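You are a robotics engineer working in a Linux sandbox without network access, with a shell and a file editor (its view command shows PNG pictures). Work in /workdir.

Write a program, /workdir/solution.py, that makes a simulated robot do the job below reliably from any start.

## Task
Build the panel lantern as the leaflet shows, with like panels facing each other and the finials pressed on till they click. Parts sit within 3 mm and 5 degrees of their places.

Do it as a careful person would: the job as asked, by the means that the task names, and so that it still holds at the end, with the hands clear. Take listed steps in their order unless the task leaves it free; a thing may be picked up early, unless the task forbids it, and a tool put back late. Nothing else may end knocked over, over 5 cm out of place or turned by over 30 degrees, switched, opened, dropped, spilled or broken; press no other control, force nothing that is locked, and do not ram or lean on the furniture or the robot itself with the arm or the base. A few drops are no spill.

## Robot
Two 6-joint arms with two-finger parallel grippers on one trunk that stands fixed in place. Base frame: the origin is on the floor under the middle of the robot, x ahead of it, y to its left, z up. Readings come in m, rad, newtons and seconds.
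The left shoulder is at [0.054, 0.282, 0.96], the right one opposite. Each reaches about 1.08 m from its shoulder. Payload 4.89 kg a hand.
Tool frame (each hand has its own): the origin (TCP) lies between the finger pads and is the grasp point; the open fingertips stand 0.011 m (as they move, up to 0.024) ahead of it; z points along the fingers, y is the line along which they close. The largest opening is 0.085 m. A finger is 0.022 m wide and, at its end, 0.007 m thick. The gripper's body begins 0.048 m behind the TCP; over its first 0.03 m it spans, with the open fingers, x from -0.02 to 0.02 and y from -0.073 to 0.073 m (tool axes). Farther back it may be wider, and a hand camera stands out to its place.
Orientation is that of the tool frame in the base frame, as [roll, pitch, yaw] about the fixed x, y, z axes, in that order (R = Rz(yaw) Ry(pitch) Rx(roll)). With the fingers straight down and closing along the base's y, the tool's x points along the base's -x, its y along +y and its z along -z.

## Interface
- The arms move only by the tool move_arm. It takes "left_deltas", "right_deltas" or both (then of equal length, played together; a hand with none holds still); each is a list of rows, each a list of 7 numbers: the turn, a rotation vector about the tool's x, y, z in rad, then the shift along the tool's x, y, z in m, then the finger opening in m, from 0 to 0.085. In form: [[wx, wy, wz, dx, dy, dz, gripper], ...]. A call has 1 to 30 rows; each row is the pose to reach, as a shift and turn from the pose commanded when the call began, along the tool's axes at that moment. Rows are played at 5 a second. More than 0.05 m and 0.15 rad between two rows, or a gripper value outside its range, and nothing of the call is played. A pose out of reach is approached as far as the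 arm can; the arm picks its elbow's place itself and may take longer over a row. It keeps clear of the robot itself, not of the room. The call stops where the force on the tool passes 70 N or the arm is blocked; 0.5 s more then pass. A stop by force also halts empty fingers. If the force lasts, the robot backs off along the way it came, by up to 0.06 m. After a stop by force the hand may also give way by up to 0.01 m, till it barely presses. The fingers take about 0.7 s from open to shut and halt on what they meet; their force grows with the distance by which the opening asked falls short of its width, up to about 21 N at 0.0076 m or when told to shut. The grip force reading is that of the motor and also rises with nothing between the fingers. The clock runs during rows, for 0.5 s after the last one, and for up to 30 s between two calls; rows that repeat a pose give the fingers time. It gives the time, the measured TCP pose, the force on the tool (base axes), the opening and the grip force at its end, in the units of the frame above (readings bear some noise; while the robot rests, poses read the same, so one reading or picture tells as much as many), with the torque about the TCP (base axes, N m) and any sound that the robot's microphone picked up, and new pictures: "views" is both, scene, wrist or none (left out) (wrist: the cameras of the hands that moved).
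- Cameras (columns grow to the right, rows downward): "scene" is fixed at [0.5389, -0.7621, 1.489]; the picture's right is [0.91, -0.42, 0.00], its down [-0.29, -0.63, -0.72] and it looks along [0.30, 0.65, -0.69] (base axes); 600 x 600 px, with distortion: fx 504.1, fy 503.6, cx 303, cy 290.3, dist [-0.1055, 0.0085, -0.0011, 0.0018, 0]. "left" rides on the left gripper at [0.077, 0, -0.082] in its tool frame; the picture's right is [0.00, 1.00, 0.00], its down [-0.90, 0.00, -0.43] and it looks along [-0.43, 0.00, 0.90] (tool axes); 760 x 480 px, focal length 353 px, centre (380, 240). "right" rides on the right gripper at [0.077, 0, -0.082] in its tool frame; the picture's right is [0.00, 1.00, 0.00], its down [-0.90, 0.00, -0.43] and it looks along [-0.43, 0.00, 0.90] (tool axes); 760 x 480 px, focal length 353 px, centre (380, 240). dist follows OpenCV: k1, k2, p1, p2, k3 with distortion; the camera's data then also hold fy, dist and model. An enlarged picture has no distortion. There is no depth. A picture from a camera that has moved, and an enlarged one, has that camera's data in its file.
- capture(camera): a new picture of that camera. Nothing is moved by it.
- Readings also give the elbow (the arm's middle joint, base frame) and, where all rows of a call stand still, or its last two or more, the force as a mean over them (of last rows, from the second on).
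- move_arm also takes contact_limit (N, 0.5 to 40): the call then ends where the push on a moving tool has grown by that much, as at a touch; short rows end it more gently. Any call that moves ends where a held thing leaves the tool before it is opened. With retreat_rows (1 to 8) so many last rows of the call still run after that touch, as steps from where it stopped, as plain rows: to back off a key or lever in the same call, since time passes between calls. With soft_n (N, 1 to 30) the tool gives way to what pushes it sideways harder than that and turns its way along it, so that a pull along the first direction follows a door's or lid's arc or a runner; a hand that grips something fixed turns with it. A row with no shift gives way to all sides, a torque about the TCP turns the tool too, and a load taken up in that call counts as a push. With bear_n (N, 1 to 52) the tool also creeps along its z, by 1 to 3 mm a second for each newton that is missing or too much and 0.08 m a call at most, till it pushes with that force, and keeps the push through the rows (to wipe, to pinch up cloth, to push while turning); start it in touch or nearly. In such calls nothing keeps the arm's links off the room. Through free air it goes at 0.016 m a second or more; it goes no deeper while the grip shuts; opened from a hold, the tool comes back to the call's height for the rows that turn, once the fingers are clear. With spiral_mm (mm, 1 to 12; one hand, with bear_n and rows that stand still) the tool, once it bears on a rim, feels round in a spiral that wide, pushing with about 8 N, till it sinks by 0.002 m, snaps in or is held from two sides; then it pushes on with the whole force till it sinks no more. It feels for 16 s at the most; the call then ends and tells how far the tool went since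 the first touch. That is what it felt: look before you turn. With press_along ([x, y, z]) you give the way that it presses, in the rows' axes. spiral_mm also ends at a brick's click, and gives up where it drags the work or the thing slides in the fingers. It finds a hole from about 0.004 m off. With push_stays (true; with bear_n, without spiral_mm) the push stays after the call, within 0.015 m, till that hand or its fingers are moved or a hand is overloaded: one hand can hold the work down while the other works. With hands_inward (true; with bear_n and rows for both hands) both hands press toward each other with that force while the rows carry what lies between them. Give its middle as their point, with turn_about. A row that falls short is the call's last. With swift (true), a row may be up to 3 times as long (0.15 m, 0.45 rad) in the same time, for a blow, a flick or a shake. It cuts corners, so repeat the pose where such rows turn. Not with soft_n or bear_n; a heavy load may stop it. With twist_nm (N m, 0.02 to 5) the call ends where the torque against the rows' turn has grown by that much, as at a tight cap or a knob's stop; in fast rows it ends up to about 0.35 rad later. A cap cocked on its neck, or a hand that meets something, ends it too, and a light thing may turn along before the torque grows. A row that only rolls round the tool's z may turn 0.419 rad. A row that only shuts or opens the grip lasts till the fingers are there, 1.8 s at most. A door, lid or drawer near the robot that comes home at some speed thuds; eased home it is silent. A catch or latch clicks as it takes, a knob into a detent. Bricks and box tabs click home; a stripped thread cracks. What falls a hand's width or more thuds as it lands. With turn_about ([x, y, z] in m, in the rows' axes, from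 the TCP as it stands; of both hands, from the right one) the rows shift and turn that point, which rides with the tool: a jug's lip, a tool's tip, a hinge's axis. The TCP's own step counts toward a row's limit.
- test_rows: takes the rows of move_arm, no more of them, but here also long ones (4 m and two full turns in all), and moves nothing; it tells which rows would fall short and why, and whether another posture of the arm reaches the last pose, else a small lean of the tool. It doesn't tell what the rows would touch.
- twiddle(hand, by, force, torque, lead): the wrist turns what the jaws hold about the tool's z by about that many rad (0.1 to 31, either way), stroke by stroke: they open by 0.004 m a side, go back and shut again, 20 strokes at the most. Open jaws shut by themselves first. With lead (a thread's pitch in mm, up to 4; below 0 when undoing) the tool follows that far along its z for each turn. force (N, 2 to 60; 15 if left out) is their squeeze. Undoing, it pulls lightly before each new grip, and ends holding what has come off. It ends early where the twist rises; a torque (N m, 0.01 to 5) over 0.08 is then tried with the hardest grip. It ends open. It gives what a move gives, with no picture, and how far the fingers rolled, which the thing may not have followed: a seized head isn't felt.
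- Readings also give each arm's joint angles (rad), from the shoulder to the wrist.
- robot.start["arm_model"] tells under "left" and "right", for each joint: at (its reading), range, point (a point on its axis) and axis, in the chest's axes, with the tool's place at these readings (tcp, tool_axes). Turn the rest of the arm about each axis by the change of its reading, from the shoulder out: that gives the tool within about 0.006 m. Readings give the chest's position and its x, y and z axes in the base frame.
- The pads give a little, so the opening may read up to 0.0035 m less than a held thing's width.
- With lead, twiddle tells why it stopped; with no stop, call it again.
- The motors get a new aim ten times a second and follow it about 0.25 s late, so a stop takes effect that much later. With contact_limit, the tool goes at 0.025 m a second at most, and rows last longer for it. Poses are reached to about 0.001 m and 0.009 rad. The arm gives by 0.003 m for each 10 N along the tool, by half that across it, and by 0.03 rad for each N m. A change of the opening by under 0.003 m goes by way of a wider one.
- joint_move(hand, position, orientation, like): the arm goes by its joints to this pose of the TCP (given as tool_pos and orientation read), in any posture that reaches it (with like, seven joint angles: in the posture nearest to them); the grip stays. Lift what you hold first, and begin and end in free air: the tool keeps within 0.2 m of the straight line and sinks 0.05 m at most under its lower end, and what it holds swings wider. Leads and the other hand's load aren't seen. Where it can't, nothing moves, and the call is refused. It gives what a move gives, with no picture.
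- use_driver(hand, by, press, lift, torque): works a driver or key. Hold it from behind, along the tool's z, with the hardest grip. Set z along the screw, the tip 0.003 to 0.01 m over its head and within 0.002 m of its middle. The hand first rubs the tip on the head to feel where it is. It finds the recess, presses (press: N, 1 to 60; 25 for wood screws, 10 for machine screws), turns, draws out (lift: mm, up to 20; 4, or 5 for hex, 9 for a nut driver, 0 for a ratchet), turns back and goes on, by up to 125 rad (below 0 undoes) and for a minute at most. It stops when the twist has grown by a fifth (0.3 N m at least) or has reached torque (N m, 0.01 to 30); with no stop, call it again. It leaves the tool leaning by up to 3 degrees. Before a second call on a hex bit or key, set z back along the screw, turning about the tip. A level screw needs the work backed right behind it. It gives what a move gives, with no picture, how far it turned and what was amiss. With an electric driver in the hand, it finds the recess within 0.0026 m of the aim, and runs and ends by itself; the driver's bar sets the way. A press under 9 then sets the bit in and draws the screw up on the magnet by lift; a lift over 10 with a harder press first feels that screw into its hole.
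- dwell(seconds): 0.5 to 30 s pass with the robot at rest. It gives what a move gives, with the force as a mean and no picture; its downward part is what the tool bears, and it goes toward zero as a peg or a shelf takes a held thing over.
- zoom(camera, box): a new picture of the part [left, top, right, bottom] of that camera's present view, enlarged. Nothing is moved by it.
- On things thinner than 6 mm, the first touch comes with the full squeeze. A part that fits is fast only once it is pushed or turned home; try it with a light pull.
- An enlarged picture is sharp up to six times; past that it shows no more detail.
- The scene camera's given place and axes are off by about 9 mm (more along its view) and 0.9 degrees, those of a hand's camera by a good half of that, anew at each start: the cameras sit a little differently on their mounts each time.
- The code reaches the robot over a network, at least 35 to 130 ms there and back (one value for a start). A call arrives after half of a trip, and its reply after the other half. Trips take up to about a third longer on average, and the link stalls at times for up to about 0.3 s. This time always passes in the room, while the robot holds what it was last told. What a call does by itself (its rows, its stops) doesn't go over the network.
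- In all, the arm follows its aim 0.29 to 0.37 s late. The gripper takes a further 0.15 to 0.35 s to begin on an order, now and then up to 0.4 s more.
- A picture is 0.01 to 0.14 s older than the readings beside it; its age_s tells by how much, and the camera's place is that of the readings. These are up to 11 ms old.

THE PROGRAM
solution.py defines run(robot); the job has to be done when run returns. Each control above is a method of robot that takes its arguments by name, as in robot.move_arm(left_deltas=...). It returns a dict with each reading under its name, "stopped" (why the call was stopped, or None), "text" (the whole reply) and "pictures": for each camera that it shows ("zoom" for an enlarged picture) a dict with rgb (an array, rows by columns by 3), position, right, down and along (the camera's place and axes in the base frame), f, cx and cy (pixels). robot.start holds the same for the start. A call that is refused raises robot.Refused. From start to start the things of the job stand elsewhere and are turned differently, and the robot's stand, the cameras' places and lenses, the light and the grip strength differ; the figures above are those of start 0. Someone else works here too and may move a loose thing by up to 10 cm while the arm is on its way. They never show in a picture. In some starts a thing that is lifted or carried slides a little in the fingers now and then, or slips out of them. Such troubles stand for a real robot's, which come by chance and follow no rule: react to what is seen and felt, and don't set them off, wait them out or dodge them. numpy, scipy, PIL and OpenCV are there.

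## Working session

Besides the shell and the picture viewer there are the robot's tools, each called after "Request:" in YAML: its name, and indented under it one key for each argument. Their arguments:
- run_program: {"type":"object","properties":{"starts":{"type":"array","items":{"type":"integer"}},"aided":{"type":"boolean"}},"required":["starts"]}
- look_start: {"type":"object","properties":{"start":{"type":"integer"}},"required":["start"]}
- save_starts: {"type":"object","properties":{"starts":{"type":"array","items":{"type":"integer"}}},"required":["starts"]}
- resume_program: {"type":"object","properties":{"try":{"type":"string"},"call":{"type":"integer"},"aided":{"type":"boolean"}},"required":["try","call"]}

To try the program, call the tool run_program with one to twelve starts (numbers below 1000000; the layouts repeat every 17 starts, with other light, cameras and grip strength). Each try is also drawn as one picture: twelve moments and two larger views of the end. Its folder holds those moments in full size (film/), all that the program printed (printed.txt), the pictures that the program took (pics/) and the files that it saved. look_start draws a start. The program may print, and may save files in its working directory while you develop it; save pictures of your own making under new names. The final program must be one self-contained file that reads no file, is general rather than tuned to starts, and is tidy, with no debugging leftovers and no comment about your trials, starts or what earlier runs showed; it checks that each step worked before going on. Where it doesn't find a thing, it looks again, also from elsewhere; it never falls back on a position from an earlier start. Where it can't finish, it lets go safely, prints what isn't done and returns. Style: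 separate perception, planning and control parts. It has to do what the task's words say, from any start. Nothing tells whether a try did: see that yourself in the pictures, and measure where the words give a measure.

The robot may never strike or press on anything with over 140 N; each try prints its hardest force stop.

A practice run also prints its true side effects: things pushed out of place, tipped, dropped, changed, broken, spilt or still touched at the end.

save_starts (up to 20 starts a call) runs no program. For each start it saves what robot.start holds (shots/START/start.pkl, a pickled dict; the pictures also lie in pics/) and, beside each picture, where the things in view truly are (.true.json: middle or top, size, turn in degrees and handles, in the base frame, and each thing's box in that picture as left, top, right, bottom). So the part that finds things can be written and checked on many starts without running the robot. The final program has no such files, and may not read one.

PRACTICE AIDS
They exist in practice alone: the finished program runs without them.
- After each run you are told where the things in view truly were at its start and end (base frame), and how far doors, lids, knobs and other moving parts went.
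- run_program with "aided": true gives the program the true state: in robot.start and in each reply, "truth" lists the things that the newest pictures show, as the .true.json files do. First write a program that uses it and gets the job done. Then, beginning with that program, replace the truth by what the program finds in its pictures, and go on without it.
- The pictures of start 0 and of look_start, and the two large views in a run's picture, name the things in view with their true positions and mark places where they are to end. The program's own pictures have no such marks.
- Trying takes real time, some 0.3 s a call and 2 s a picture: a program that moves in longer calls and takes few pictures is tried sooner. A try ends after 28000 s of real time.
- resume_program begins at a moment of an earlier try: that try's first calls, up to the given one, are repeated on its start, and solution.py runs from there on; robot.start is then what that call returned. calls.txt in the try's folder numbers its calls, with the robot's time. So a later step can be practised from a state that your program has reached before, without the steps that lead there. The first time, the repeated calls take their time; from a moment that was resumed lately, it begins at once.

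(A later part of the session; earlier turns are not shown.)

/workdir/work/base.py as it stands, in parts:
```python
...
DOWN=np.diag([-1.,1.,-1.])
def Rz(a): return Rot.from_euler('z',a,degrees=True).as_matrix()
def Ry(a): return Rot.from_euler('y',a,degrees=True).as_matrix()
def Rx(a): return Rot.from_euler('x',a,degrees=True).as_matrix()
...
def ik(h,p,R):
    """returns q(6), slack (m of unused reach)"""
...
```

```bash
cd /workdir && ls && ls runs work && cat work/base.py && cat solution.py | tail -120
```

```text
pics
runs
shots
solution.py
start0
work
runs:
002_start14
003_start0
004_start0
005_start11
006_start11
006_start3
007_start11

work:
ba1.py
base.py
kin.py
m.png
m0.png
m1.png
m2.png
mont.py
import numpy as np, cv2, pickle, time
from scipy.spatial.transform import Rotation as Rot, Slerp
def pose_of(r,h):
    return np.array(r[h+'_tool_pos']), Rot.from_euler('xyz',r[h+'_orientation']).as_matrix()
DOWN=np.diag([-1.,1.,-1.])
def Rz(a): return Rot.from_euler('z',a,degrees=True).as_matrix()
def Ry(a): return Rot.from_euler('y',a,degrees=True).as_matrix()
def Rx(a): return Rot.from_euler('x',a,degrees=True).as_matrix()
class Arm:
    def __init__(s,robot,h):
        s.robot=robot; s.h=h; s.p,s.R=pose_of(robot.start,h); s.g=0.085; s.last=robot.start
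    def go(s,p,R=None,g=None,step=0.04,rstep=0.13,hold=0,views='none',**kw):
        p=np.array(p,float); R=s.R if R is None else R; g=s.g if g is None else g
        d=s.R.T@(p-s.p); w=Rot.from_matrix(s.R.T@R).as_rotvec()
        n=int(max(1,np.ceil(np.linalg.norm(d)/step),np.ceil(np.linalg.norm(w)/rstep)))
        if n+hold>30:
            s.go((p+s.p)/2,s.R@Rot.from_rotvec(w/2).as_matrix(),g,step,rstep,**kw); return s.go(p,R,g,step,rstep,hold,views,**kw)
        rows=[list(w*k/n)+list(d*k/n)+[g] for k in range(1,n+1)]
        rows+=[rows[-1]]*hold
        rows=[[float(x) for x in r] for r in rows]
        r=s.robot.move_arm(**{s.h+'_deltas':rows},views=views,**kw)
        s.last=r; s.g=g
        s.p,s.R=p,R
        mp,mR=pose_of(r,s.h)
        if r['stopped']: s.p,s.R=mp,mR
        print(s.h,'go',np.round(p,4),'err',np.round((mp-p)*1000,1),np.round(np.degrees(Rot.from_matrix(mR@R.T).as_rotvec()),2),'F',r[s.h+'_wrist_force'],'w',r[s.h+'_gripper_width'],r['stopped'])
        return r
def ik(h,p,R):
    """returns q(6), slack (m of unused reach)"""
    M=np.diag([1,1 if h=='left' else -1,1.])
    p=M@np.array(p,float); z=M@R[:,2]; x=M@R[:,0]
    W=p-0.242*z-np.array([0.06,0.42,0.96]); rho=np.hypot(W[0],W[1])
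    psi=np.arctan2(W[1],W[0])+np.arcsin(0.134/rho)
    e=np.array([np.cos(psi),np.sin(psi),0]); a=np.array([-e[1],e[0],0])
    n=np.cross(z,a); n/=np.linalg.norm(n)
    J=W-0.1*n; r,hh=J@e,J[2]; D=np.hypot(r,hh)
    q3=np.arccos(np.clip((D*D-0.425**2-0.392**2)/(2*0.425*0.392),-1,1))
    q2=np.arctan2(r,hh)-np.arctan2(0.392*np.sin(q3),0.425+0.392*np.cos(q3))
    q4=q2+q3-np.arctan2(-n[2],n@e)
    q5=np.arccos(-z@a)
    q6=np.arctan2(np.cross(-n,x)@(-z),(-n)@x)
    return np.array([-psi,q2,q3,q4,q5,q6]),0.817-D
def ray(pic,u,v):
    return np.array(pic['along'])+np.array(pic['right'])*(u-pic['cx'])/pic['f']+np.array(pic['down'])*(v-pic['cy'])/pic['f']
def onplane(pic,u,v,z):
    d=ray(pic,u,v); o=np.array(pic['position']); return o+d*(z-o[2])/d[2]
CAMP=np.array([0.077,0,-0.082]); _a=np.array([-0.4307,0,0.9025]); CAMR=np.array([[0,1,0],[-0.9025,0,-0.4307],_a]).T
class Arm2:
    def __init__(s,robot,h,log):
        s.robot=robot; s.h=h; s.p,s.R=pose_of(robot.start,h); s.g=0.085; s.last=robot.start; s.log=log
    def go(s,p,R=None,g=None,step=0.04,rstep=0.13,hold=0,views='none',quiet=False,**kw):
        p=np.array(p,float); R=s.R if R is None else R; g=s.g if g is None else g
        q,sl=ik(s.h,p,R)
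        if sl<0.001 and not kw.pop('force',False): print('UNREACHABLE',s.h,p,sl); return None
        d=s.R.T@(p-s.p); w=Rot.from_matrix(s.R.T@R).as_rotvec()
        n=int(max(1,np.ceil(np.linalg.norm(d)/step),np.ceil(np.linalg.norm(w)/rstep)))
        if n+hold>30:
            s.go((p+s.p)/2,s.R@Rot.from_rotvec(w/2).as_matrix(),g,step,rstep,**kw); return s.go(p,R,g,step,rstep,hold,views,**kw)
        rows=[list(w*k/n)+list(d*k/n)+[g] for k in range(1,n+1)]
        rows+=[rows[-1]]*hold
        rows=[[float(x) for x in r] for r in rows]
        r=s.robot.move_arm(**{s.h+'_deltas':rows},views=views,**kw)
        s.last=r; s.g=g
        s.p,s.R=pose_of(r,s.h)
        if not quiet: print('%.1f'%r['t'],s.h,'go',np.round(p,4),'err',np.round((s.p-p)*1000,1),np.round(np.degrees(Rot.from_matrix(s.R@R.T).as_rotvec()),2),'F',r[s.h+'_wrist_force'],'w',r[s.h+'_gripper_width'],r[s.h+'_grasp_force'],'slack %.3f'%sl,r['stopped'],r.get('sound'))
        return r
    def aim(s,target,R,dist,**kw):
        c=np.array(target)-dist*(R@CAMR[:,2]); return s.go(c-R@CAMP,R,hold=2,**kw)
    def cap(s,tag=''):
        r=s.robot.capture(camera=s.h); s.log.append((tag,s.h,r['pictures'][s.h],s.p,s.R,r.get('truth'))); return r['pictures'][s.h]
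    def zoom(s,target,k,tag=''):
        c=s.R.T@(np.array(target)-s.p)-CAMP; c=CAMR.T@c
        u,v=380+353*c[0]/c[2],240+353*c[1]/c[2]; w,h=380/k,240/k
        u=np.clip(u,w,760-w); v=np.clip(v,h,480-h)
        r=s.robot.zoom(camera=s.h,box=[int(u-w),int(v-h),int(u+w),int(v+h)]); s.log.append((tag,s.h,r['pictures']['zoom'],s.p,s.R,r.get('truth'))); return r['pictures']['zoom']
def fk(h,q):
    psi=-q[0]; e=np.array([np.cos(psi),np.sin(psi),0]); a=np.array([-e[1],e[0],0]); k=np.array([0,0,1.])
    J=np.array([0.06,0.42,0.96])+0.425*(np.sin(q[1])*e+np.cos(q[1])*k)+0.392*(np.sin(q[1]+q[2])*e+np.cos(q[1]+q[2])*k)
    pt=q[1]+q[2]-q[3]; n=np.cos(pt)*e-np.sin(pt)*k; W=J-0.134*a+0.1*n
    z=-a*np.cos(q[4])-np.cross(n,a)*np.sin(q[4]); x=-n*np.cos(q[5])+np.cross(z,n)*np.sin(q[5])
    M=np.array([1,1 if h=='left' else -1,1.]); x=x*M; zz=z*M
    return (W+0.242*z)*M,np.array([x,np.cross(zz,x),zz]).T
def travel(s,p,R,g=None,hold=2):
    g=s.g if g is None else g
    q0,_=ik(s.h,s.p,s.R); q1,sl=ik(s.h,p,R)
    if sl<0.002 or abs(q1[5])>3.04: print('UNREACHABLE',s.h,p,sl,q1); return None
    n=2
    while True:
        P=[fk(s.h,q0+(q1-q0)*t) for t in np.linspace(0,1,n+1)]
        if max(max(np.linalg.norm(a[0]-b[0])/0.045,Rot.from_matrix(a[1].T@b[1]).magnitude()/0.14) for a,b in zip(P,P[1:]))<1: break
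        n+=1
    P=P[1:]+[P[-1]]*hold
    while P:
        rows=[[float(v) for v in list(Rot.from_matrix(s.R.T@b).as_rotvec())+list(s.R.T@(a-s.p))+[g]] for a,b in P[:30]]; P=P[30:]
        r=s.robot.move_arm(**{s.h+'_deltas':rows},views='none'); s.p,s.R=pose_of(r,s.h)
    s.g=g; s.last=r
    print('%.1f'%r['t'],s.h,'travel',np.round(p,4),'err',np.round((s.p-p)*1000,1),np.round(np.degrees(Rot.from_matrix(s.R@R.T).as_rotvec()),2),'slack %.3f'%sl,r['stopped'])
    return r
Arm2.travel=travel
def aim(s,target,R,dist,**kw):
    c=np.array(target)-dist*(R@CAMR[:,2]); return s.travel(c-R@CAMP,R,**kw)
Arm2.aim=aim
UP=np.array([0,0,1.])
class Arm3(Arm2):
    """tracks the commanded pose"""
    def __init__(s,robot,h,log):
        super().__init__(robot,h,log); s.cp,s.cR=s.p.copy(),s.R.copy(); s.P=np.eye(3)*0.25; s.PR=0.25; s.g=min(0.085,max(0,robot.start[h+'_gripper_width']))
    def play(s,poses,g=None,quiet=False,**kw):
        g=s.g if g is None else g
        while poses:
            part,poses=poses[:30],poses[30:]
            rows=[[float(v) for v in list(Rot.from_matrix(s.cR.T@b).as_rotvec())+list(s.cR.T@(a-s.cp))+[g]] for a,b in part]
            r=s.robot.move_arm(**{s.h+'_deltas':rows},views='none',**kw); s.p,s.R=pose_of(r,s.h); s.last=r; s.g=g
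            p0,R0=s.cp,s.cR; F=np.array(r[s.h+'_wrist_force'])
            if r['stopped']:
                path=[(p0,R0)]+part; best=None
                for (a,A),(b,Bm) in zip(path,path[1:]):
                    d=b-a; t=np.clip((s.p-a)@d/max(d@d,1e-12),0,1); e=np.linalg.norm(a+t*d-s.p)
                    if best is None or e<best[0]: best=(e,a+t*d,A@Rot.from_rotvec(t*Rot.from_matrix(A.T@Bm).as_rotvec()).as_matrix(),d)
                s.cp,s.cR=best[1],best[2]; d=best[3]/max(np.linalg.norm(best[3]),1e-9); s.P+=np.outer(d,d); poses=[]
            else:
                s.cp,s.cR=part[-1]
            e=s.p-s.cp; w=Rot.from_matrix(s.R@s.cR.T).as_rotvec()
            if not quiet: print('%.1f'%r['t'],s.h[0],np.round(s.cp,4),'e',np.round(e*1000,1),np.round(np.degrees(w),2),'F',r[s.h+'_wrist_force'],'T',r[s.h+'_ft_torque'],'w',r[s.h+'_gripper_width'],'sl %.3f'%ik(s.h,s.cp,s.cR)[1],(r['stopped'] or '')[:60],[l for l in r['text'].split('\n') if not l.startswith(('left','right','chest','t:','stopped'))] or '')
            if np.linalg.norm(F)<2.5 and not r['stopped'] and 'bear_n' not in kw:
                if np.linalg.norm(s.cp-p0)>0.002:
                    s.P+=np.eye(3)*0.002; K=s.P@np.linalg.inv(s.P+np.eye(3)*0.25); s.cp=s.cp+K@e; s.P=(np.eye(3)-K)@s.P
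                if Rot.from_matrix(R0.T@s.cR).magnitude()>0.02:
                    k=s.PR/(s.PR+0.25); s.cR=Rot.from_rotvec(k*w).as_matrix()@s.cR; s.PR*=1-k
        return r
    def go(s,p,R=None,g=None,step=0.04,rstep=0.13,hold=0,**kw):
        p=np.array(p,float); R=s.cR if R is None else R
        d=p-s.cp; w=Rot.from_matrix(s.cR.T@R).as_rotvec()
        n=int(max(1,np.ceil(np.linalg.norm(d)/step),np.ceil(np.linalg.norm(w)/rstep)))
        P=[(s.cp+d*k/n,s.cR@Rot.from_rotvec(w*k/n).as_matrix()) for k in range(1,n+1)]
        return s.play(P+[P[-1]]*hold,g,**kw)
    def by(s,d,**kw): return s.go(s.cp+np.array(d),**kw)
    def grip(s,g): return s.go(s.cp,g=g)
    def travel(s,p,R,g=None,hold=1):
        q0,_=ik(s.h,s.cp,s.cR); q1,sl=ik(s.h,p,R)
        if sl<0.001 or abs(q1[5])>3.04: raise RuntimeError(('UNREACHABLE',s.h,p,sl,q1))
        n=2
        while True:
            P=[fk(s.h,q0+(q1-q0)*t) for t in np.linspace(0,1,n+1)]
            if max(max(np.linalg.norm(a[0]-b[0])/0.045,Rot.from_matrix(a[1].T@b[1]).magnitude()/0.14) for a,b in zip(P,P[1:]))<1: break
            n+=1
        return s.play(P[1:]+[P[-1]]*hold,g)
    z=-a*np.cos(q[4])-np.cross(n,a)*np.sin(q[4]); x=-n*np.cos(q[5])+np.cross(z,n)*np.sin(q[5])
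    M=np.array([1,1 if h=='left' else -1,1.]); x=x*M; zz=z*M
    return (W+0.242*z)*M,np.array([x,np.cross(zz,x),zz]).T
def travel(s,p,R,g=None,hold=2):
    g=s.g if g is None else g
    q0,_=ik(s.h,s.p,s.R); q1,sl=ik(s.h,p,R)
    if sl<0.002 or abs(q1[5])>3.04: print('UNREACHABLE',s.h,p,sl,q1); return None
    n=2
    while True:
        P=[fk(s.h,q0+(q1-q0)*t) for t in np.linspace(0,1,n+1)]
        if max(max(np.linalg.norm(a[0]-b[0])/0.045,Rot.from_matrix(a[1].T@b[1]).magnitude()/0.14) for a,b in zip(P,P[1:]))<1: break
        n+=1
    P=P[1:]+[P[-1]]*hold
    while P:
        rows=[[float(v) for v in list(Rot.from_matrix(s.R.T@b).as_rotvec())+list(s.R.T@(a-s.p))+[g]] for a,b in P[:30]]; P=P[30:]
        r=s.robot.move_arm(**{s.h+'_deltas':rows},views='none'); s.p,s.R=pose_of(r,s.h)
    s.g=g; s.last=r
    print('%.1f'%r['t'],s.h,'travel',np.round(p,4),'err',np.round((s.p-p)*1000,1),np.round(np.degrees(Rot.from_matrix(s.R@R.T).as_rotvec()),2),'slack %.3f'%sl,r['stopped'])
    return r
Arm2.travel=travel
def aim(s,target,R,dist,**kw):
    c=np.array(target)-dist*(R@CAMR[:,2]); return s.travel(c-R@CAMP,R,**kw)
Arm2.aim=aim
UP=np.array([0,0,1.])
class Arm3(Arm2):
    """tracks the commanded pose"""
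    def __init__(s,robot,h,log):
        super().__init__(robot,h,log); s.cp,s.cR=s.p.copy(),s.R.copy(); s.P=np.eye(3)*0.25; s.PR=0.25; s.g=min(0.085,max(0,robot.start[h+'_gripper_width']))
    def play(s,poses,g=None,quiet=False,**kw):
        g=s.g if g is None else g
        while poses:
            part,poses=poses[:30],poses[30:]
            rows=[[float(v) for v in list(Rot.from_matrix(s.cR.T@b).as_rotvec())+list(s.cR.T@(a-s.cp))+[g]] for a,b in part]
            r=s.robot.move_arm(**{s.h+'_deltas':rows},views='none',**kw); s.p,s.R=pose_of(r,s.h); s.last=r; s.g=g
            p0,R0=s.cp,s.cR; F=np.array(r[s.h+'_wrist_force'])
            if r['stopped']:
                path=[(p0,R0)]+part; best=None
                for (a,A),(b,Bm) in zip(path,path[1:]):
                    d=b-a; t=np.clip((s.p-a)@d/max(d@d,1e-12),0,1); e=np.linalg.norm(a+t*d-s.p)
                    if best is None or e<best[0]: best=(e,a+t*d,A@Rot.from_rotvec(t*Rot.from_matrix(A.T@Bm).as_rotvec()).as_matrix(),d)
                s.cp,s.cR=best[1],best[2]; d=best[3]/max(np.linalg.norm(best[3]),1e-9); s.P+=np.outer(d,d); poses=[]
            else:
                s.cp,s.cR=part[-1]
            e=s.p-s.cp; w=Rot.from_matrix(s.R@s.cR.T).as_rotvec()
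            if not quiet: print('%.1f'%r['t'],s.h[0],np.round(s.cp,4),'e',np.round(e*1000,1),np.round(np.degrees(w),2),'F',r[s.h+'_wrist_force'],'T',r[s.h+'_ft_torque'],'w',r[s.h+'_gripper_width'],'sl %.3f'%ik(s.h,s.cp,s.cR)[1],(r['stopped'] or '')[:60],[l for l in r['text'].split('\n') if not l.startswith(('left','right','chest','t:','stopped'))] or '')
            if np.linalg.norm(F)<2.5 and not r['stopped'] and 'bear_n' not in kw:
                if np.linalg.norm(s.cp-p0)>0.002:
                    s.P+=np.eye(3)*0.002; K=s.P@np.linalg.inv(s.P+np.eye(3)*0.25); s.cp=s.cp+K@e; s.P=(np.eye(3)-K)@s.P
                if Rot.from_matrix(R0.T@s.cR).magnitude()>0.02:
                    k=s.PR/(s.PR+0.25); s.cR=Rot.from_rotvec(k*w).as_matrix()@s.cR; s.PR*=1-k
        return r
    def go(s,p,R=None,g=None,step=0.04,rstep=0.13,hold=0,**kw):
        p=np.array(p,float); R=s.cR if R is None else R
        d=p-s.cp; w=Rot.from_matrix(s.cR.T@R).as_rotvec()
        n=int(max(1,np.ceil(np.linalg.norm(d)/step),np.ceil(np.linalg.norm(w)/rstep)))
        P=[(s.cp+d*k/n,s.cR@Rot.from_rotvec(w*k/n).as_matrix()) for k in range(1,n+1)]
        return s.play(P+[P[-1]]*hold,g,**kw)
    def by(s,d,**kw): return s.go(s.cp+np.array(d),**kw)
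    def grip(s,g): return s.go(s.cp,g=g)
    def travel(s,p,R,g=None,hold=1):
        q0,_=ik(s.h,s.cp,s.cR); q1,sl=ik(s.h,p,R)
        if sl<0.001 or abs(q1[5])>3.04: raise RuntimeError(('UNREACHABLE',s.h,p,sl,q1))
        n=2
        while True:
            P=[fk(s.h,q0+(q1-q0)*t) for t in np.linspace(0,1,n+1)]
            if max(max(np.linalg.norm(a[0]-b[0])/0.045,Rot.from_matrix(a[1].T@b[1]).magnitude()/0.14) for a,b in zip(P,P[1:]))<1: break
            n+=1
        return s.play(P[1:]+[P[-1]]*hold,g)
def run(robot):
    log=[]
    L=Arm3(robot,'left',log); R=Arm3(robot,'right',log); L.g=0
    np.set_printoptions(suppress=True)
    try: go(robot,L,R)
    finally: pickle.dump(log,open('log.pkl','wb'))
B=np.array([0.918,0,0.778])
def tip_to(L,target,tip,**kw):
    return L.go(target-L.R@tip,**kw)
def post_in(L,S,tip):
    for k in range(8):
        o=np.array([[0,0],[0,0],[.6,0],[-.6,0],[0,.6],[0,-.6],[.6,.6],[-.6,-.6]][k]+[0])/1000
        tip_to(L,S+o+0.0025*UP,tip)
        r=tip_to(L,S+o-0.005*UP,tip,step=0.0015,contact_limit=2)
        if not r['stopped']: break
    L.by(-0.018*UP,step=0.004,contact_limit=6)
    L.grip(0.04); L.by(-0.03*L.cR[:,2]); L.by(0.1*UP)
def go(robot,L,R):
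    T=Ry(-50)@DOWN; off=0.125*UP-0.005*T[:,2]; tip=T.T@-off
    post_in(L,B+[-0.058,-0.058,0],tip)
    P=np.array([0.769+0.065*3,0.3,0.754])
    L.travel(P+off-0.05*T[:,2]+0.06*UP,T,g=0.04); L.go(P+off-0.05*T[:,2]); L.go(P+off,step=0.02); L.grip(0); tip=L.R.T@(P-L.p); tip[1]=0
    L.by(0.025*UP,step=0.01); L.go(P+off+0.19*UP); S=B+[-0.058,0.058,0]
    L.go(S+off+0.165*UP,T); post_in(L,S,tip)
    L.travel([0.75,0.3,1.05],T,g=0.025)
    R.aim(B+0.12*UP,Rz(30)@Ry(-10)@DOWN,0.23); R.cap('posts')
    # side panel, blue, x=0.9
    for X,sy in ((0.9,-1),(0.965,1)):
        T=Rx(-40)@Rz(-90)@DOWN; C=np.array([X,0.19,0.871]); off=-0.004*UP-0.006*T[:,2]
        R.aim(B+[0,sy*0.058,0.125],Rz(75)@Ry(-35)@DOWN,0.30 if sy<0 else 0.38)
        L.travel(C+off-0.06*T[:,2]+0.03*UP,T,g=0.025); L.go(C+off,step=0.02); L.cap('pregrip'); L.grip(0); L.cap('grip')
        bot=L.R.T@(C-0.119*UP-L.p); bot[1]=0
        L.by(0.03*UP,step=0.01); L.by(0.15*UP)
        T=Rz(90)@T; M=B+[0,sy*0.058,0.12]
        L.travel(M+0.035*UP-T@bot,T)
        G=Ry(5)  # far corner low
        L.go(M+0.008*UP+[-0.0015,0,0]-G@T@bot,G@T,hold=1); L.cap('hover'); R.zoom(M+0.01*UP,2.2,'hover')
        for k in range(6):
            o=np.array([0,[0,0,.7,-.7,1.4,-1.4][k]/1000,0])
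            tip_to(L,M+0.007*UP+[-0.0015,0,0]+o,bot)
            r=tip_to(L,M-0.000*UP+[-0.0015,0,0]+o,bot,step=0.001,contact_limit=1.5)
            if not r['stopped']: break
        R.zoom(M+0.01*UP,2.2,'first')
        for k in range(6):
            o=np.array([0,[0,0,.7,-.7,1.4,-1.4][k]/1000,0])
            tip_to(L,M-0.002*UP+[0.0015,0,0]+o,bot)
            r=tip_to(L,M-0.009*UP+[0.0015,0,0]+o,bot,step=0.001,contact_limit=1.5)
            if not r['stopped']: break
        R.zoom(M+0.01*UP,2.2,'second')
        L.go(M-0.02*UP-T@bot,T,step=0.004,contact_limit=4)
        L.go(M-0.121*UP-T@bot,T,step=0.005,contact_limit=4); R.cap('down')
        L.grip(0.02); L.by(-0.05*L.cR[:,2]); L.by(0.08*UP); R.cap('done')
```

View /workdir/start0/pics/000_scene.png

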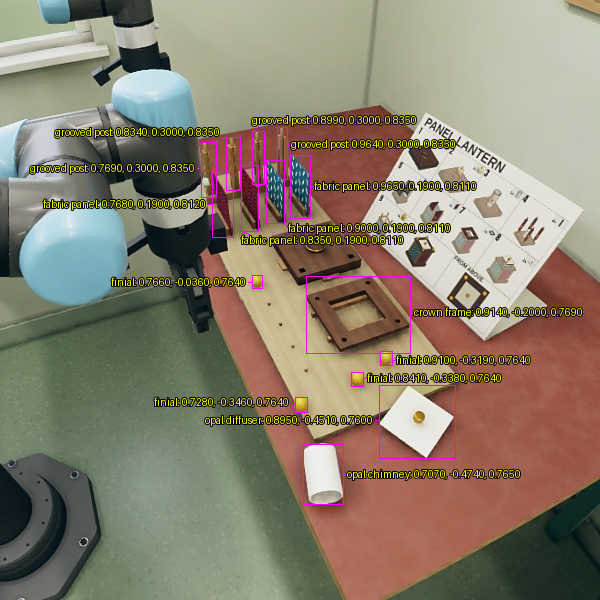

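```bash
cd /workdir && cat work/mont.py && python3 work/mont.py runs/007_start11 && python3 work/mont.py runs/007_start11 0 1 2 3 4 5 6 7 8; tail -30 runs/007_start11/calls.txt; tail -20 runs/007_start11/printed.txt
```

```text
import sys,pickle,cv2,numpy as np
def mont(ims,out,cols=2,scale=1):
    H=max(i.shape[0] for i in ims); W=max(i.shape[1] for i in ims)
    ims=[cv2.copyMakeBorder(i,0,H-i.shape[0],0,W-i.shape[1],0) for i in ims]
    while len(ims)%cols: ims.append(np.zeros_like(ims[0]))
    m=np.vstack([np.hstack(ims[i:i+cols]) for i in range(0,len(ims),cols)])
    if scale!=1: m=cv2.resize(m,None,fx=scale,fy=scale,interpolation=cv2.INTER_AREA)
    cv2.imwrite(out,m)
if __name__=='__main__':
    log=pickle.load(open(sys.argv[1]+'/log.pkl','rb'))
    if len(sys.argv)==2:
        for i,l in enumerate(log): print(i,l[0],end='; ')
    else:
        ims=[]
        for i in map(int,sys.argv[2:]):
            im=log[i][2]['rgb'][:,:,::-1].copy(); cv2.putText(im,f'{i} {log[i][0]}',(5,20),0,0.6,(0,0,255),2); ims.append(im)
        mont(ims,'work/m.png')
0 posts; 1 pregrip; 2 grip; 3 hover; 4 hover; 5 first; 6 second; 7 down; 8 done; 97 161.2 s move_arm
98 163.7 s move_arm
99 166.6 s move_arm
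100 166.7 s capture
101 169.1 s move_arm
102 173.2 s move_arm
103 175.0 s move_arm
104 175.2 s capture
105 176.8 s move_arm
106 176.9 s capture
107 178.5 s move_arm
108 180.1 s move_arm
109 184.2 s move_arm
110 185.4 s move_arm
111 185.5 s capture
112 185.7 s zoom
113 186.7 s move_arm
114 189.1 s move_arm
115 189.2 s zoom
116 190.2 s move_arm
117 192.5 s move_arm
118 192.6 s zoom
119 194.4 s move_arm
120 199.4 s move_arm
121 199.5 s capture
122 201.0 s move_arm
123 202.2 s move_arm
124 203.6 s move_arm
125 203.7 s capture
126 205.1 s move_arm
201.0 l [ 0.913  -0.058   0.8972] e [0.4 0.5 0. ] [ 0.16  0.01 -0.02] F [-0.8, 0.2, 1.1] T [-0.03, 0.0, 0.02] w 0.0198 sl 0.059  
202.2 l [ 0.8809 -0.058   0.9355] e [-0.1  0.6 -0.9] [ 0.16 -0.11  0.04] F [0.2, -0.1, -0.6] T [-0.02, -0.02, 0.03] w 0.0198 sl 0.082  
203.6 l [ 0.8809 -0.0579  1.0154] e [ 0.   1.  -0.2] [ 0.16  0.01 -0.07] F [-0.4, -0.3, 0.3] T [-0.02, -0.01, 0.01] w 0.0198 sl 0.067  
205.1 r [ 0.8609 -0.1551  1.067 ] e [-1.  -0.7  0.4] [ 0.1  -0.1  -0.19] F [0.3, 0.3, -0.5] T [0.0, -0.01, 0.0] w 0.0754 sl 0.092  
Traceback (most recent call last):
  File "solution.py", line 152, in run
    try: go(robot,L,R)
         ~~^^^^^^^^^^^
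  File "solution.py", line 178, in go
    L.travel(C+off-0.06*T[:,2]+0.03*UP,T,g=0.025); L.go(C+off,step=0.02); L.cap('pregrip'); L.grip(0); L.cap('grip')
    ~~~~~~~~^^^^^^^^^^^^^^^^^^^^^^^^^^^^^^^^^^^^^
  File "solution.py", line 141, in travel
    if sl<0.001 or abs(q1[5])>3.04: raise RuntimeError(('UNREACHABLE',s.h,p,sl,q1))
                                    ^^^^^^^^^^^^^^^^^^^^^^^^^^^^^^^^^^^^^^^^^^^^^^^
RuntimeError: ('UNREACHABLE', 'left', array([0.965     , 0.23242398, 0.94755893]), np.float64(0.0003331988541579456), array([-0.11315108,  1.31815332,  0.05716828,  1.28086101,  0.87801846,
       -1.71806423]))
```

View /workdir/work/m.png

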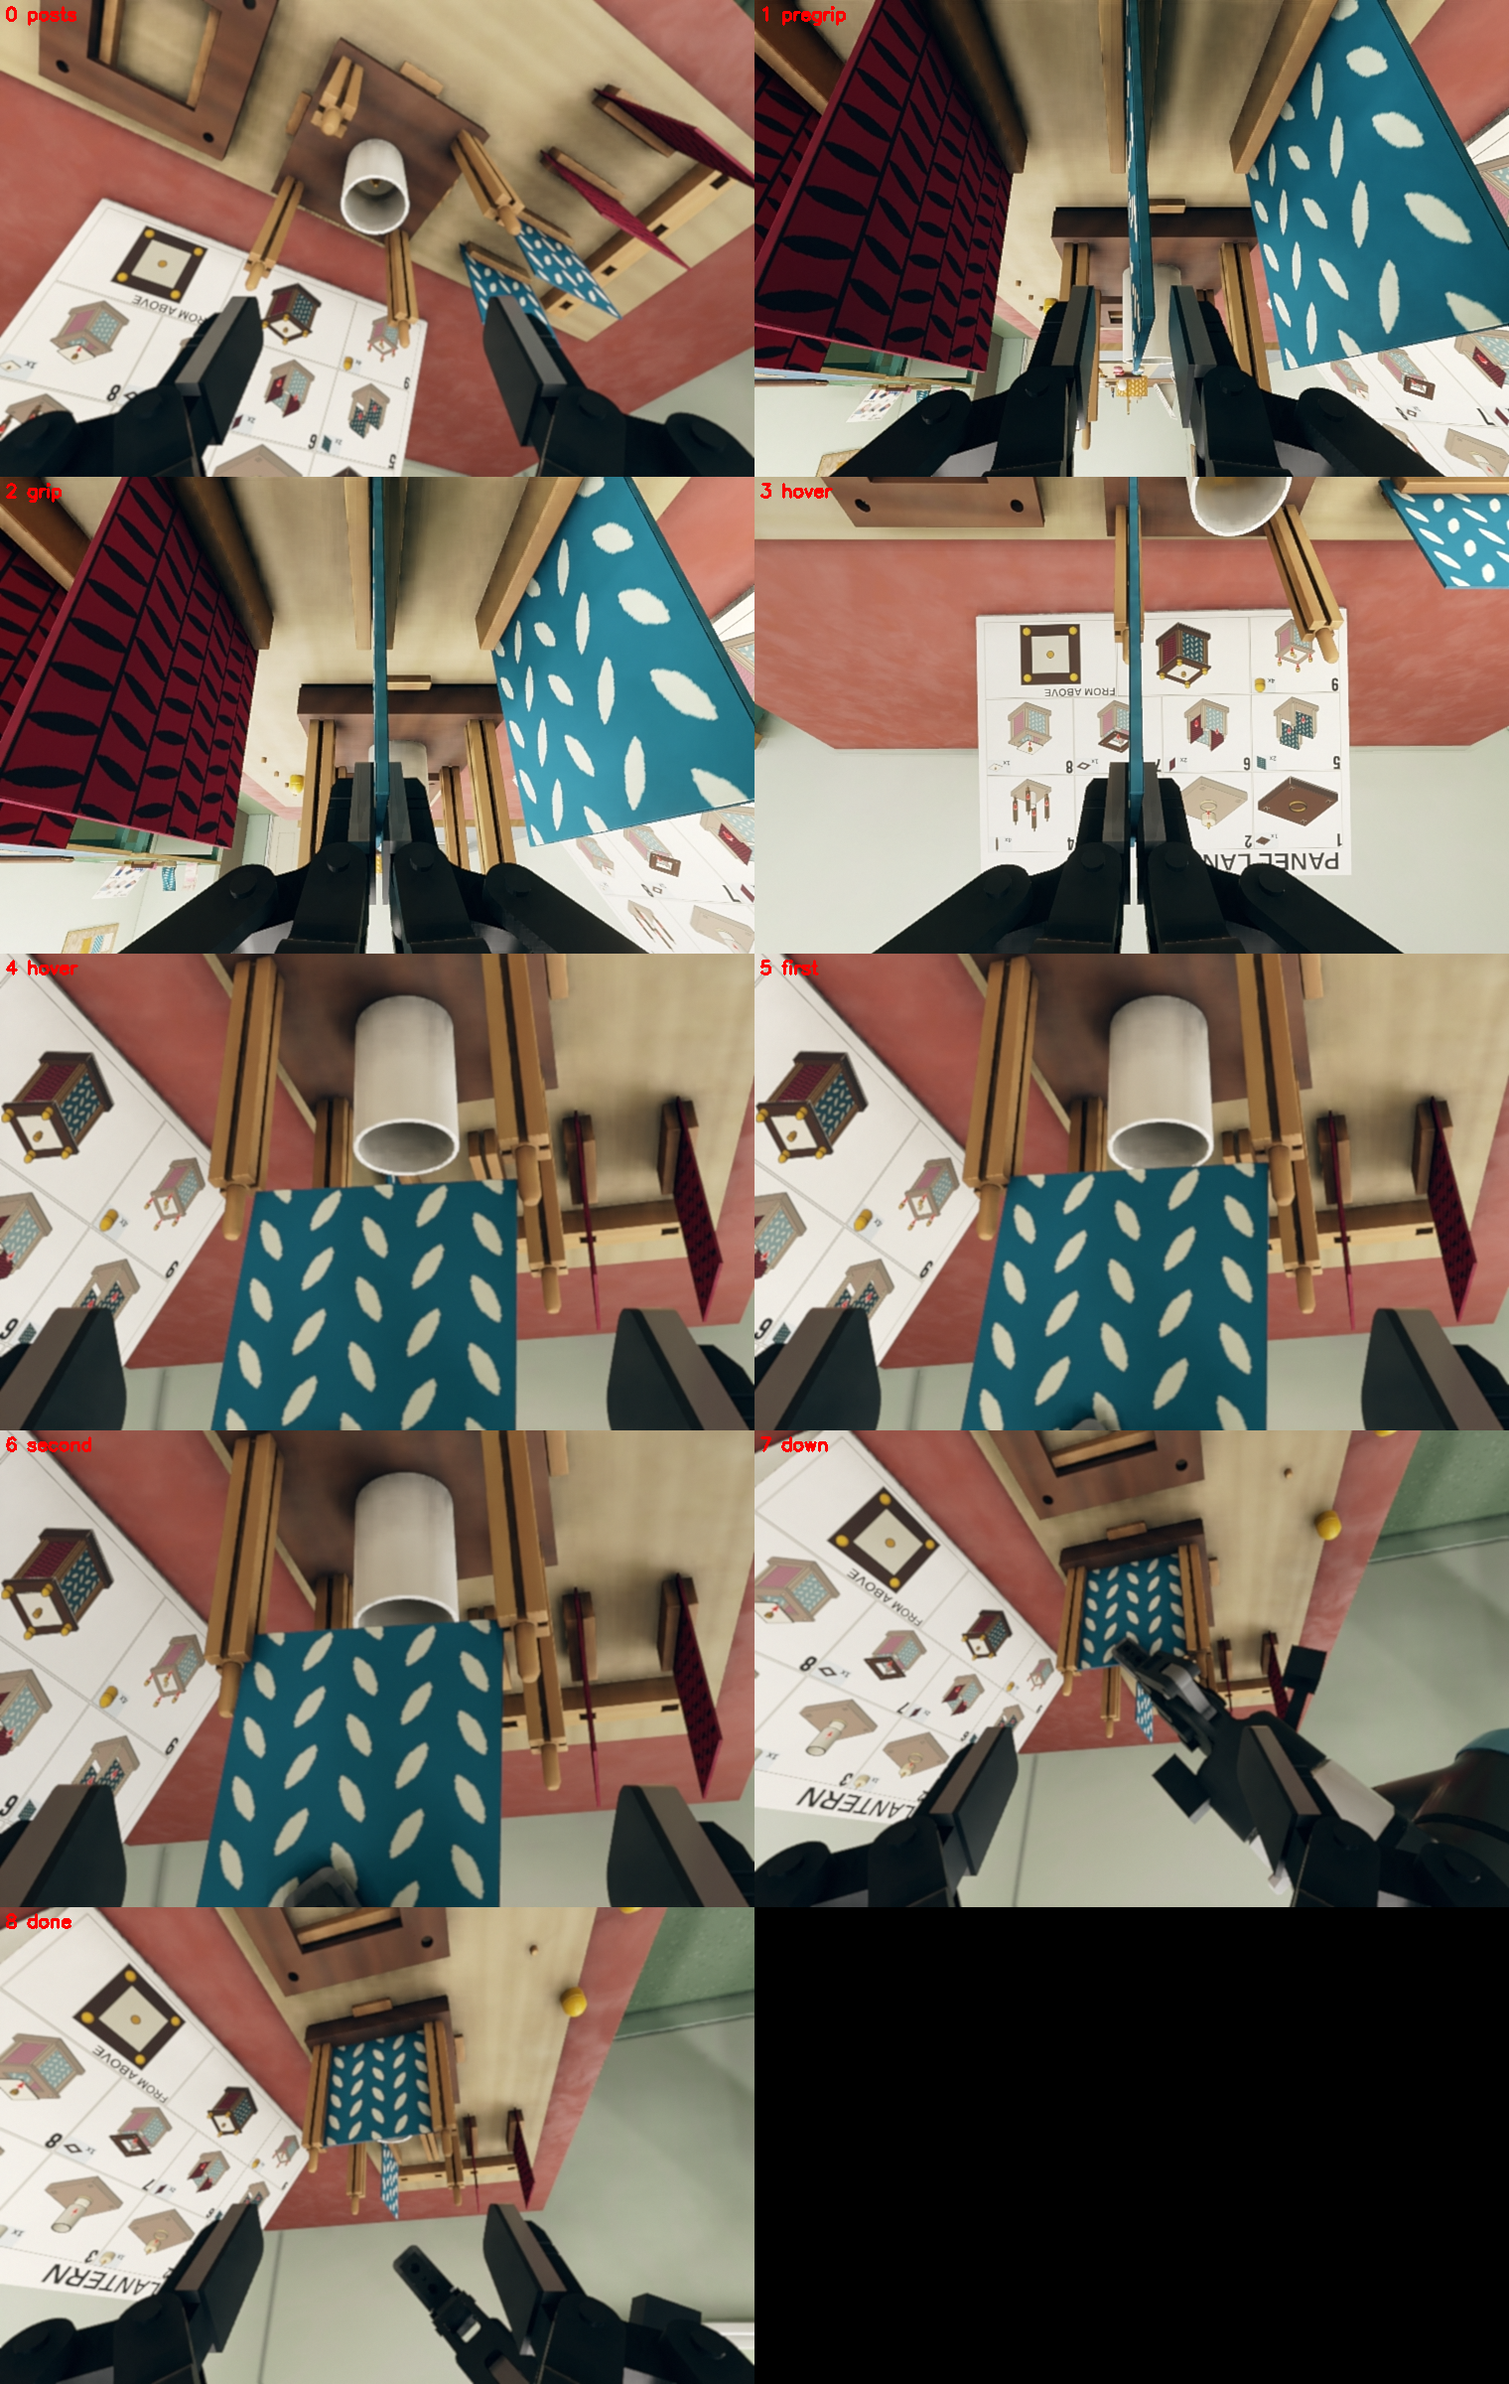

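```bash
cd /workdir && cat > work/reach1.py <<'E'
import sys; sys.path.insert(0,'work')
from base import *
np.set_printoptions(suppress=True,precision=1,linewidth=150)
def slack(h,B,th,gy,depth,postlean,extra,yaw=0):
    s=1 if h=='left' else -1
    T=Rx(-s*th)@Rz(-90*s)@DOWN
    off=np.array([0,s*gy,0.119-0.002])-0.010*T[:,2]
    foot=B+[0.058,0,-0.01]
    b=foot+Ry(-postlean)@np.array([0,0,0.13-depth])
    G=Rz(s*yaw)@Ry(-postlean-extra)
    return ik(h,b+G@off,G@T)[1]*1000
for B,h in (((0.9185,0,0.778),'left'),((0.8685,-0.1,0.778),'left'),((0.8685,-0.05,0.778),'left'),((0.8685,0,0.778),'left')):
  B=np.array(B); print(B*1000,h)
  for th,gy in ((45,0.01),(60,0.0),(60,0.03),(70,0.0),(70,0.03),(80,0.035),(85,0.04)):
    print(th,gy,'no lean',np.array([slack(h,B,th,gy,d,0,0) for d in (-0.025,0,0.01,0.02,0.04,0.08,0.12)]),'lean2+',np.array([slack(h,B,th,gy,d,2,min(5,np.degrees(0.001/max(d,1e-3)))) for d in (-0.025,0,0.01,0.02,0.04,0.08,0.12)]))
E
python3 work/reach1.py
```

```text
[918.5   0.  778. ] left
45 0.01 no lean [-55.3 -48.5 -46.  -43.6 -39.1 -31.5 -25.7] lean2+ [-14.3  -8.5  -6.3 -15.1 -18.6 -16.  -12.9]
60 0.0 no lean [-34.9 -29.5 -27.6 -25.8 -22.5 -17.3 -14. ] lean2+ [-0.3  4.   5.5 -1.8 -5.2 -4.5 -3.7]
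60 0.03 no lean [-29.7 -24.2 -22.2 -20.3 -16.9 -11.4  -7.8] lean2+ [ 5.8 10.3 11.8  4.3  0.9  1.8  2.8]
70 0.0 no lean [-22.8 -18.7 -17.2 -15.9 -13.6 -10.4  -9.1] lean2+ [ 6.5  9.5 10.5  4.4  1.1  0.4 -0.7]
70 0.03 no lean [-18.2 -13.8 -12.2 -10.8  -8.2  -4.5  -2.8] lean2+ [12.5 15.8 16.9 10.5  7.2  6.7  6. ]
80 0.035 no lean [-9.  -5.7 -4.6 -3.6 -1.9 -0.1 -0.3] lean2+ [16.7 18.8 19.5 14.1 10.9  9.1  6.7]
85 0.04 no lean [-6.1 -3.2 -2.3 -1.4 -0.1  1.   0.2] lean2+ [17.7 19.5 19.9 15.  11.8  9.5  6.5]
[ 868.5 -100.   778. ] left
45 0.01 no lean [-36.9 -30.3 -27.9 -25.6 -21.2 -14.   -8.6] lean2+ [ 1.2  6.8  8.9  0.9 -2.2  0.4  3.2]
60 0.0 no lean [-14.2  -9.3  -7.6  -5.9  -3.    1.4   3.9] lean2+ [16.9 20.8 22.1 15.6 12.5 12.9 13. ]
60 0.03 no lean [-4.6  0.5  2.4  4.1  7.2 11.9 14.6] lean2+ [27.5 31.6 33.  26.3 23.2 23.7 24.1]
70 0.0 no lean [-3.3  0.1  1.2  2.3  4.   5.9  5.9] lean2+ [21.9 24.2 25.  19.7 16.6 15.  12.9]
70 0.03 no lean [ 7.3 11.  12.2 13.4 15.3 17.6 17.9] lean2+ [33.5 36.1 36.9 31.5 28.4 27.1 25.2]
80 0.035 no lean [ 9.2 11.  11.4 11.8 12.1 11.3  8.5] lean2+ [28.7 29.3 29.4 25.1 21.9 18.2 13.4]
85 0.04 no lean [ -6.6  -6.2  -6.3  -6.5  -7.2 -10.2 -15. ] lean2+ [ 10.6  10.    9.6   5.4   1.5  -4.  -10.7]
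[868.5 -50.  778. ] left
45 0.01 no lean [-21.3 -14.4 -11.8  -9.4  -4.9   2.8   8.6] lean2+ [18.2 24.2 26.4 18.1 14.9 17.7 20.8]
60 0.0 no lean [ 1.2  6.5  8.4 10.1 13.3 18.2 21.2] lean2+ [34.  38.2 39.6 32.8 29.7 30.3 30.8]
60 0.03 no lean [ 8.8 14.3 16.3 18.1 21.5 26.7 30. ] lean2+ [42.6 47.  48.6 41.5 38.4 39.2 40. ]
70 0.0 no lean [13.6 17.4 18.8 20.  22.  24.6 25.2] lean2+ [40.6 43.3 44.2 38.6 35.5 34.4 32.7]
70 0.03 no lean [21.5 25.7 27.2 28.5 30.8 33.8 34.9] lean2+ [49.9 52.9 53.9 48.  44.9 44.1 42.8]
80 0.035 no lean [30.  32.5 33.3 34.  34.9 35.2 33.5] lean2+ [51.6 52.9 53.2 48.7 45.7 42.8 39. ]
85 0.04 no lean [26.9 28.1 28.4 28.5 28.4 26.7 23. ] lean2+ [44.1 44.2 44.  40.3 37.1 32.7 27. ]
[868.5   0.  778. ] left
45 0.01 no lean [-8.4 -1.2  1.4  4.   8.7 16.8 22.9] lean2+ [32.5 38.7 41.  32.4 29.1 32.1 35.6]
60 0.0 no lean [13.1 18.8 20.8 22.7 26.2 31.7 35.1] lean2+ [47.6 52.2 53.8 46.6 43.5 44.5 45.4]
60 0.03 no lean [18.5 24.4 26.5 28.5 32.1 37.9 41.7] lean2+ [54.  58.8 60.5 53.1 49.9 51.1 52.4]
70 0.0 no lean [25.8 30.2 31.8 33.2 35.6 39.  40.3] lean2+ [55.1 58.4 59.4 53.4 50.3 49.7 48.6]
70 0.03 no lean [30.7 35.4 37.  38.6 41.3 45.2 47. ] lean2+ [61.4 65.  66.2 59.8 56.7 56.4 55.8]
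80 0.035 no lean [40.4 43.9 45.1 46.2 47.9 49.9 49.7] lean2+ [66.2 68.5 69.2 63.9 60.8 59.1 56.7]
85 0.04 no lean [43.4 46.5 47.5 48.4 49.8 51.  50.2] lean2+ [67.4 69.3 69.8 64.9 61.8 59.6 56.5]
```

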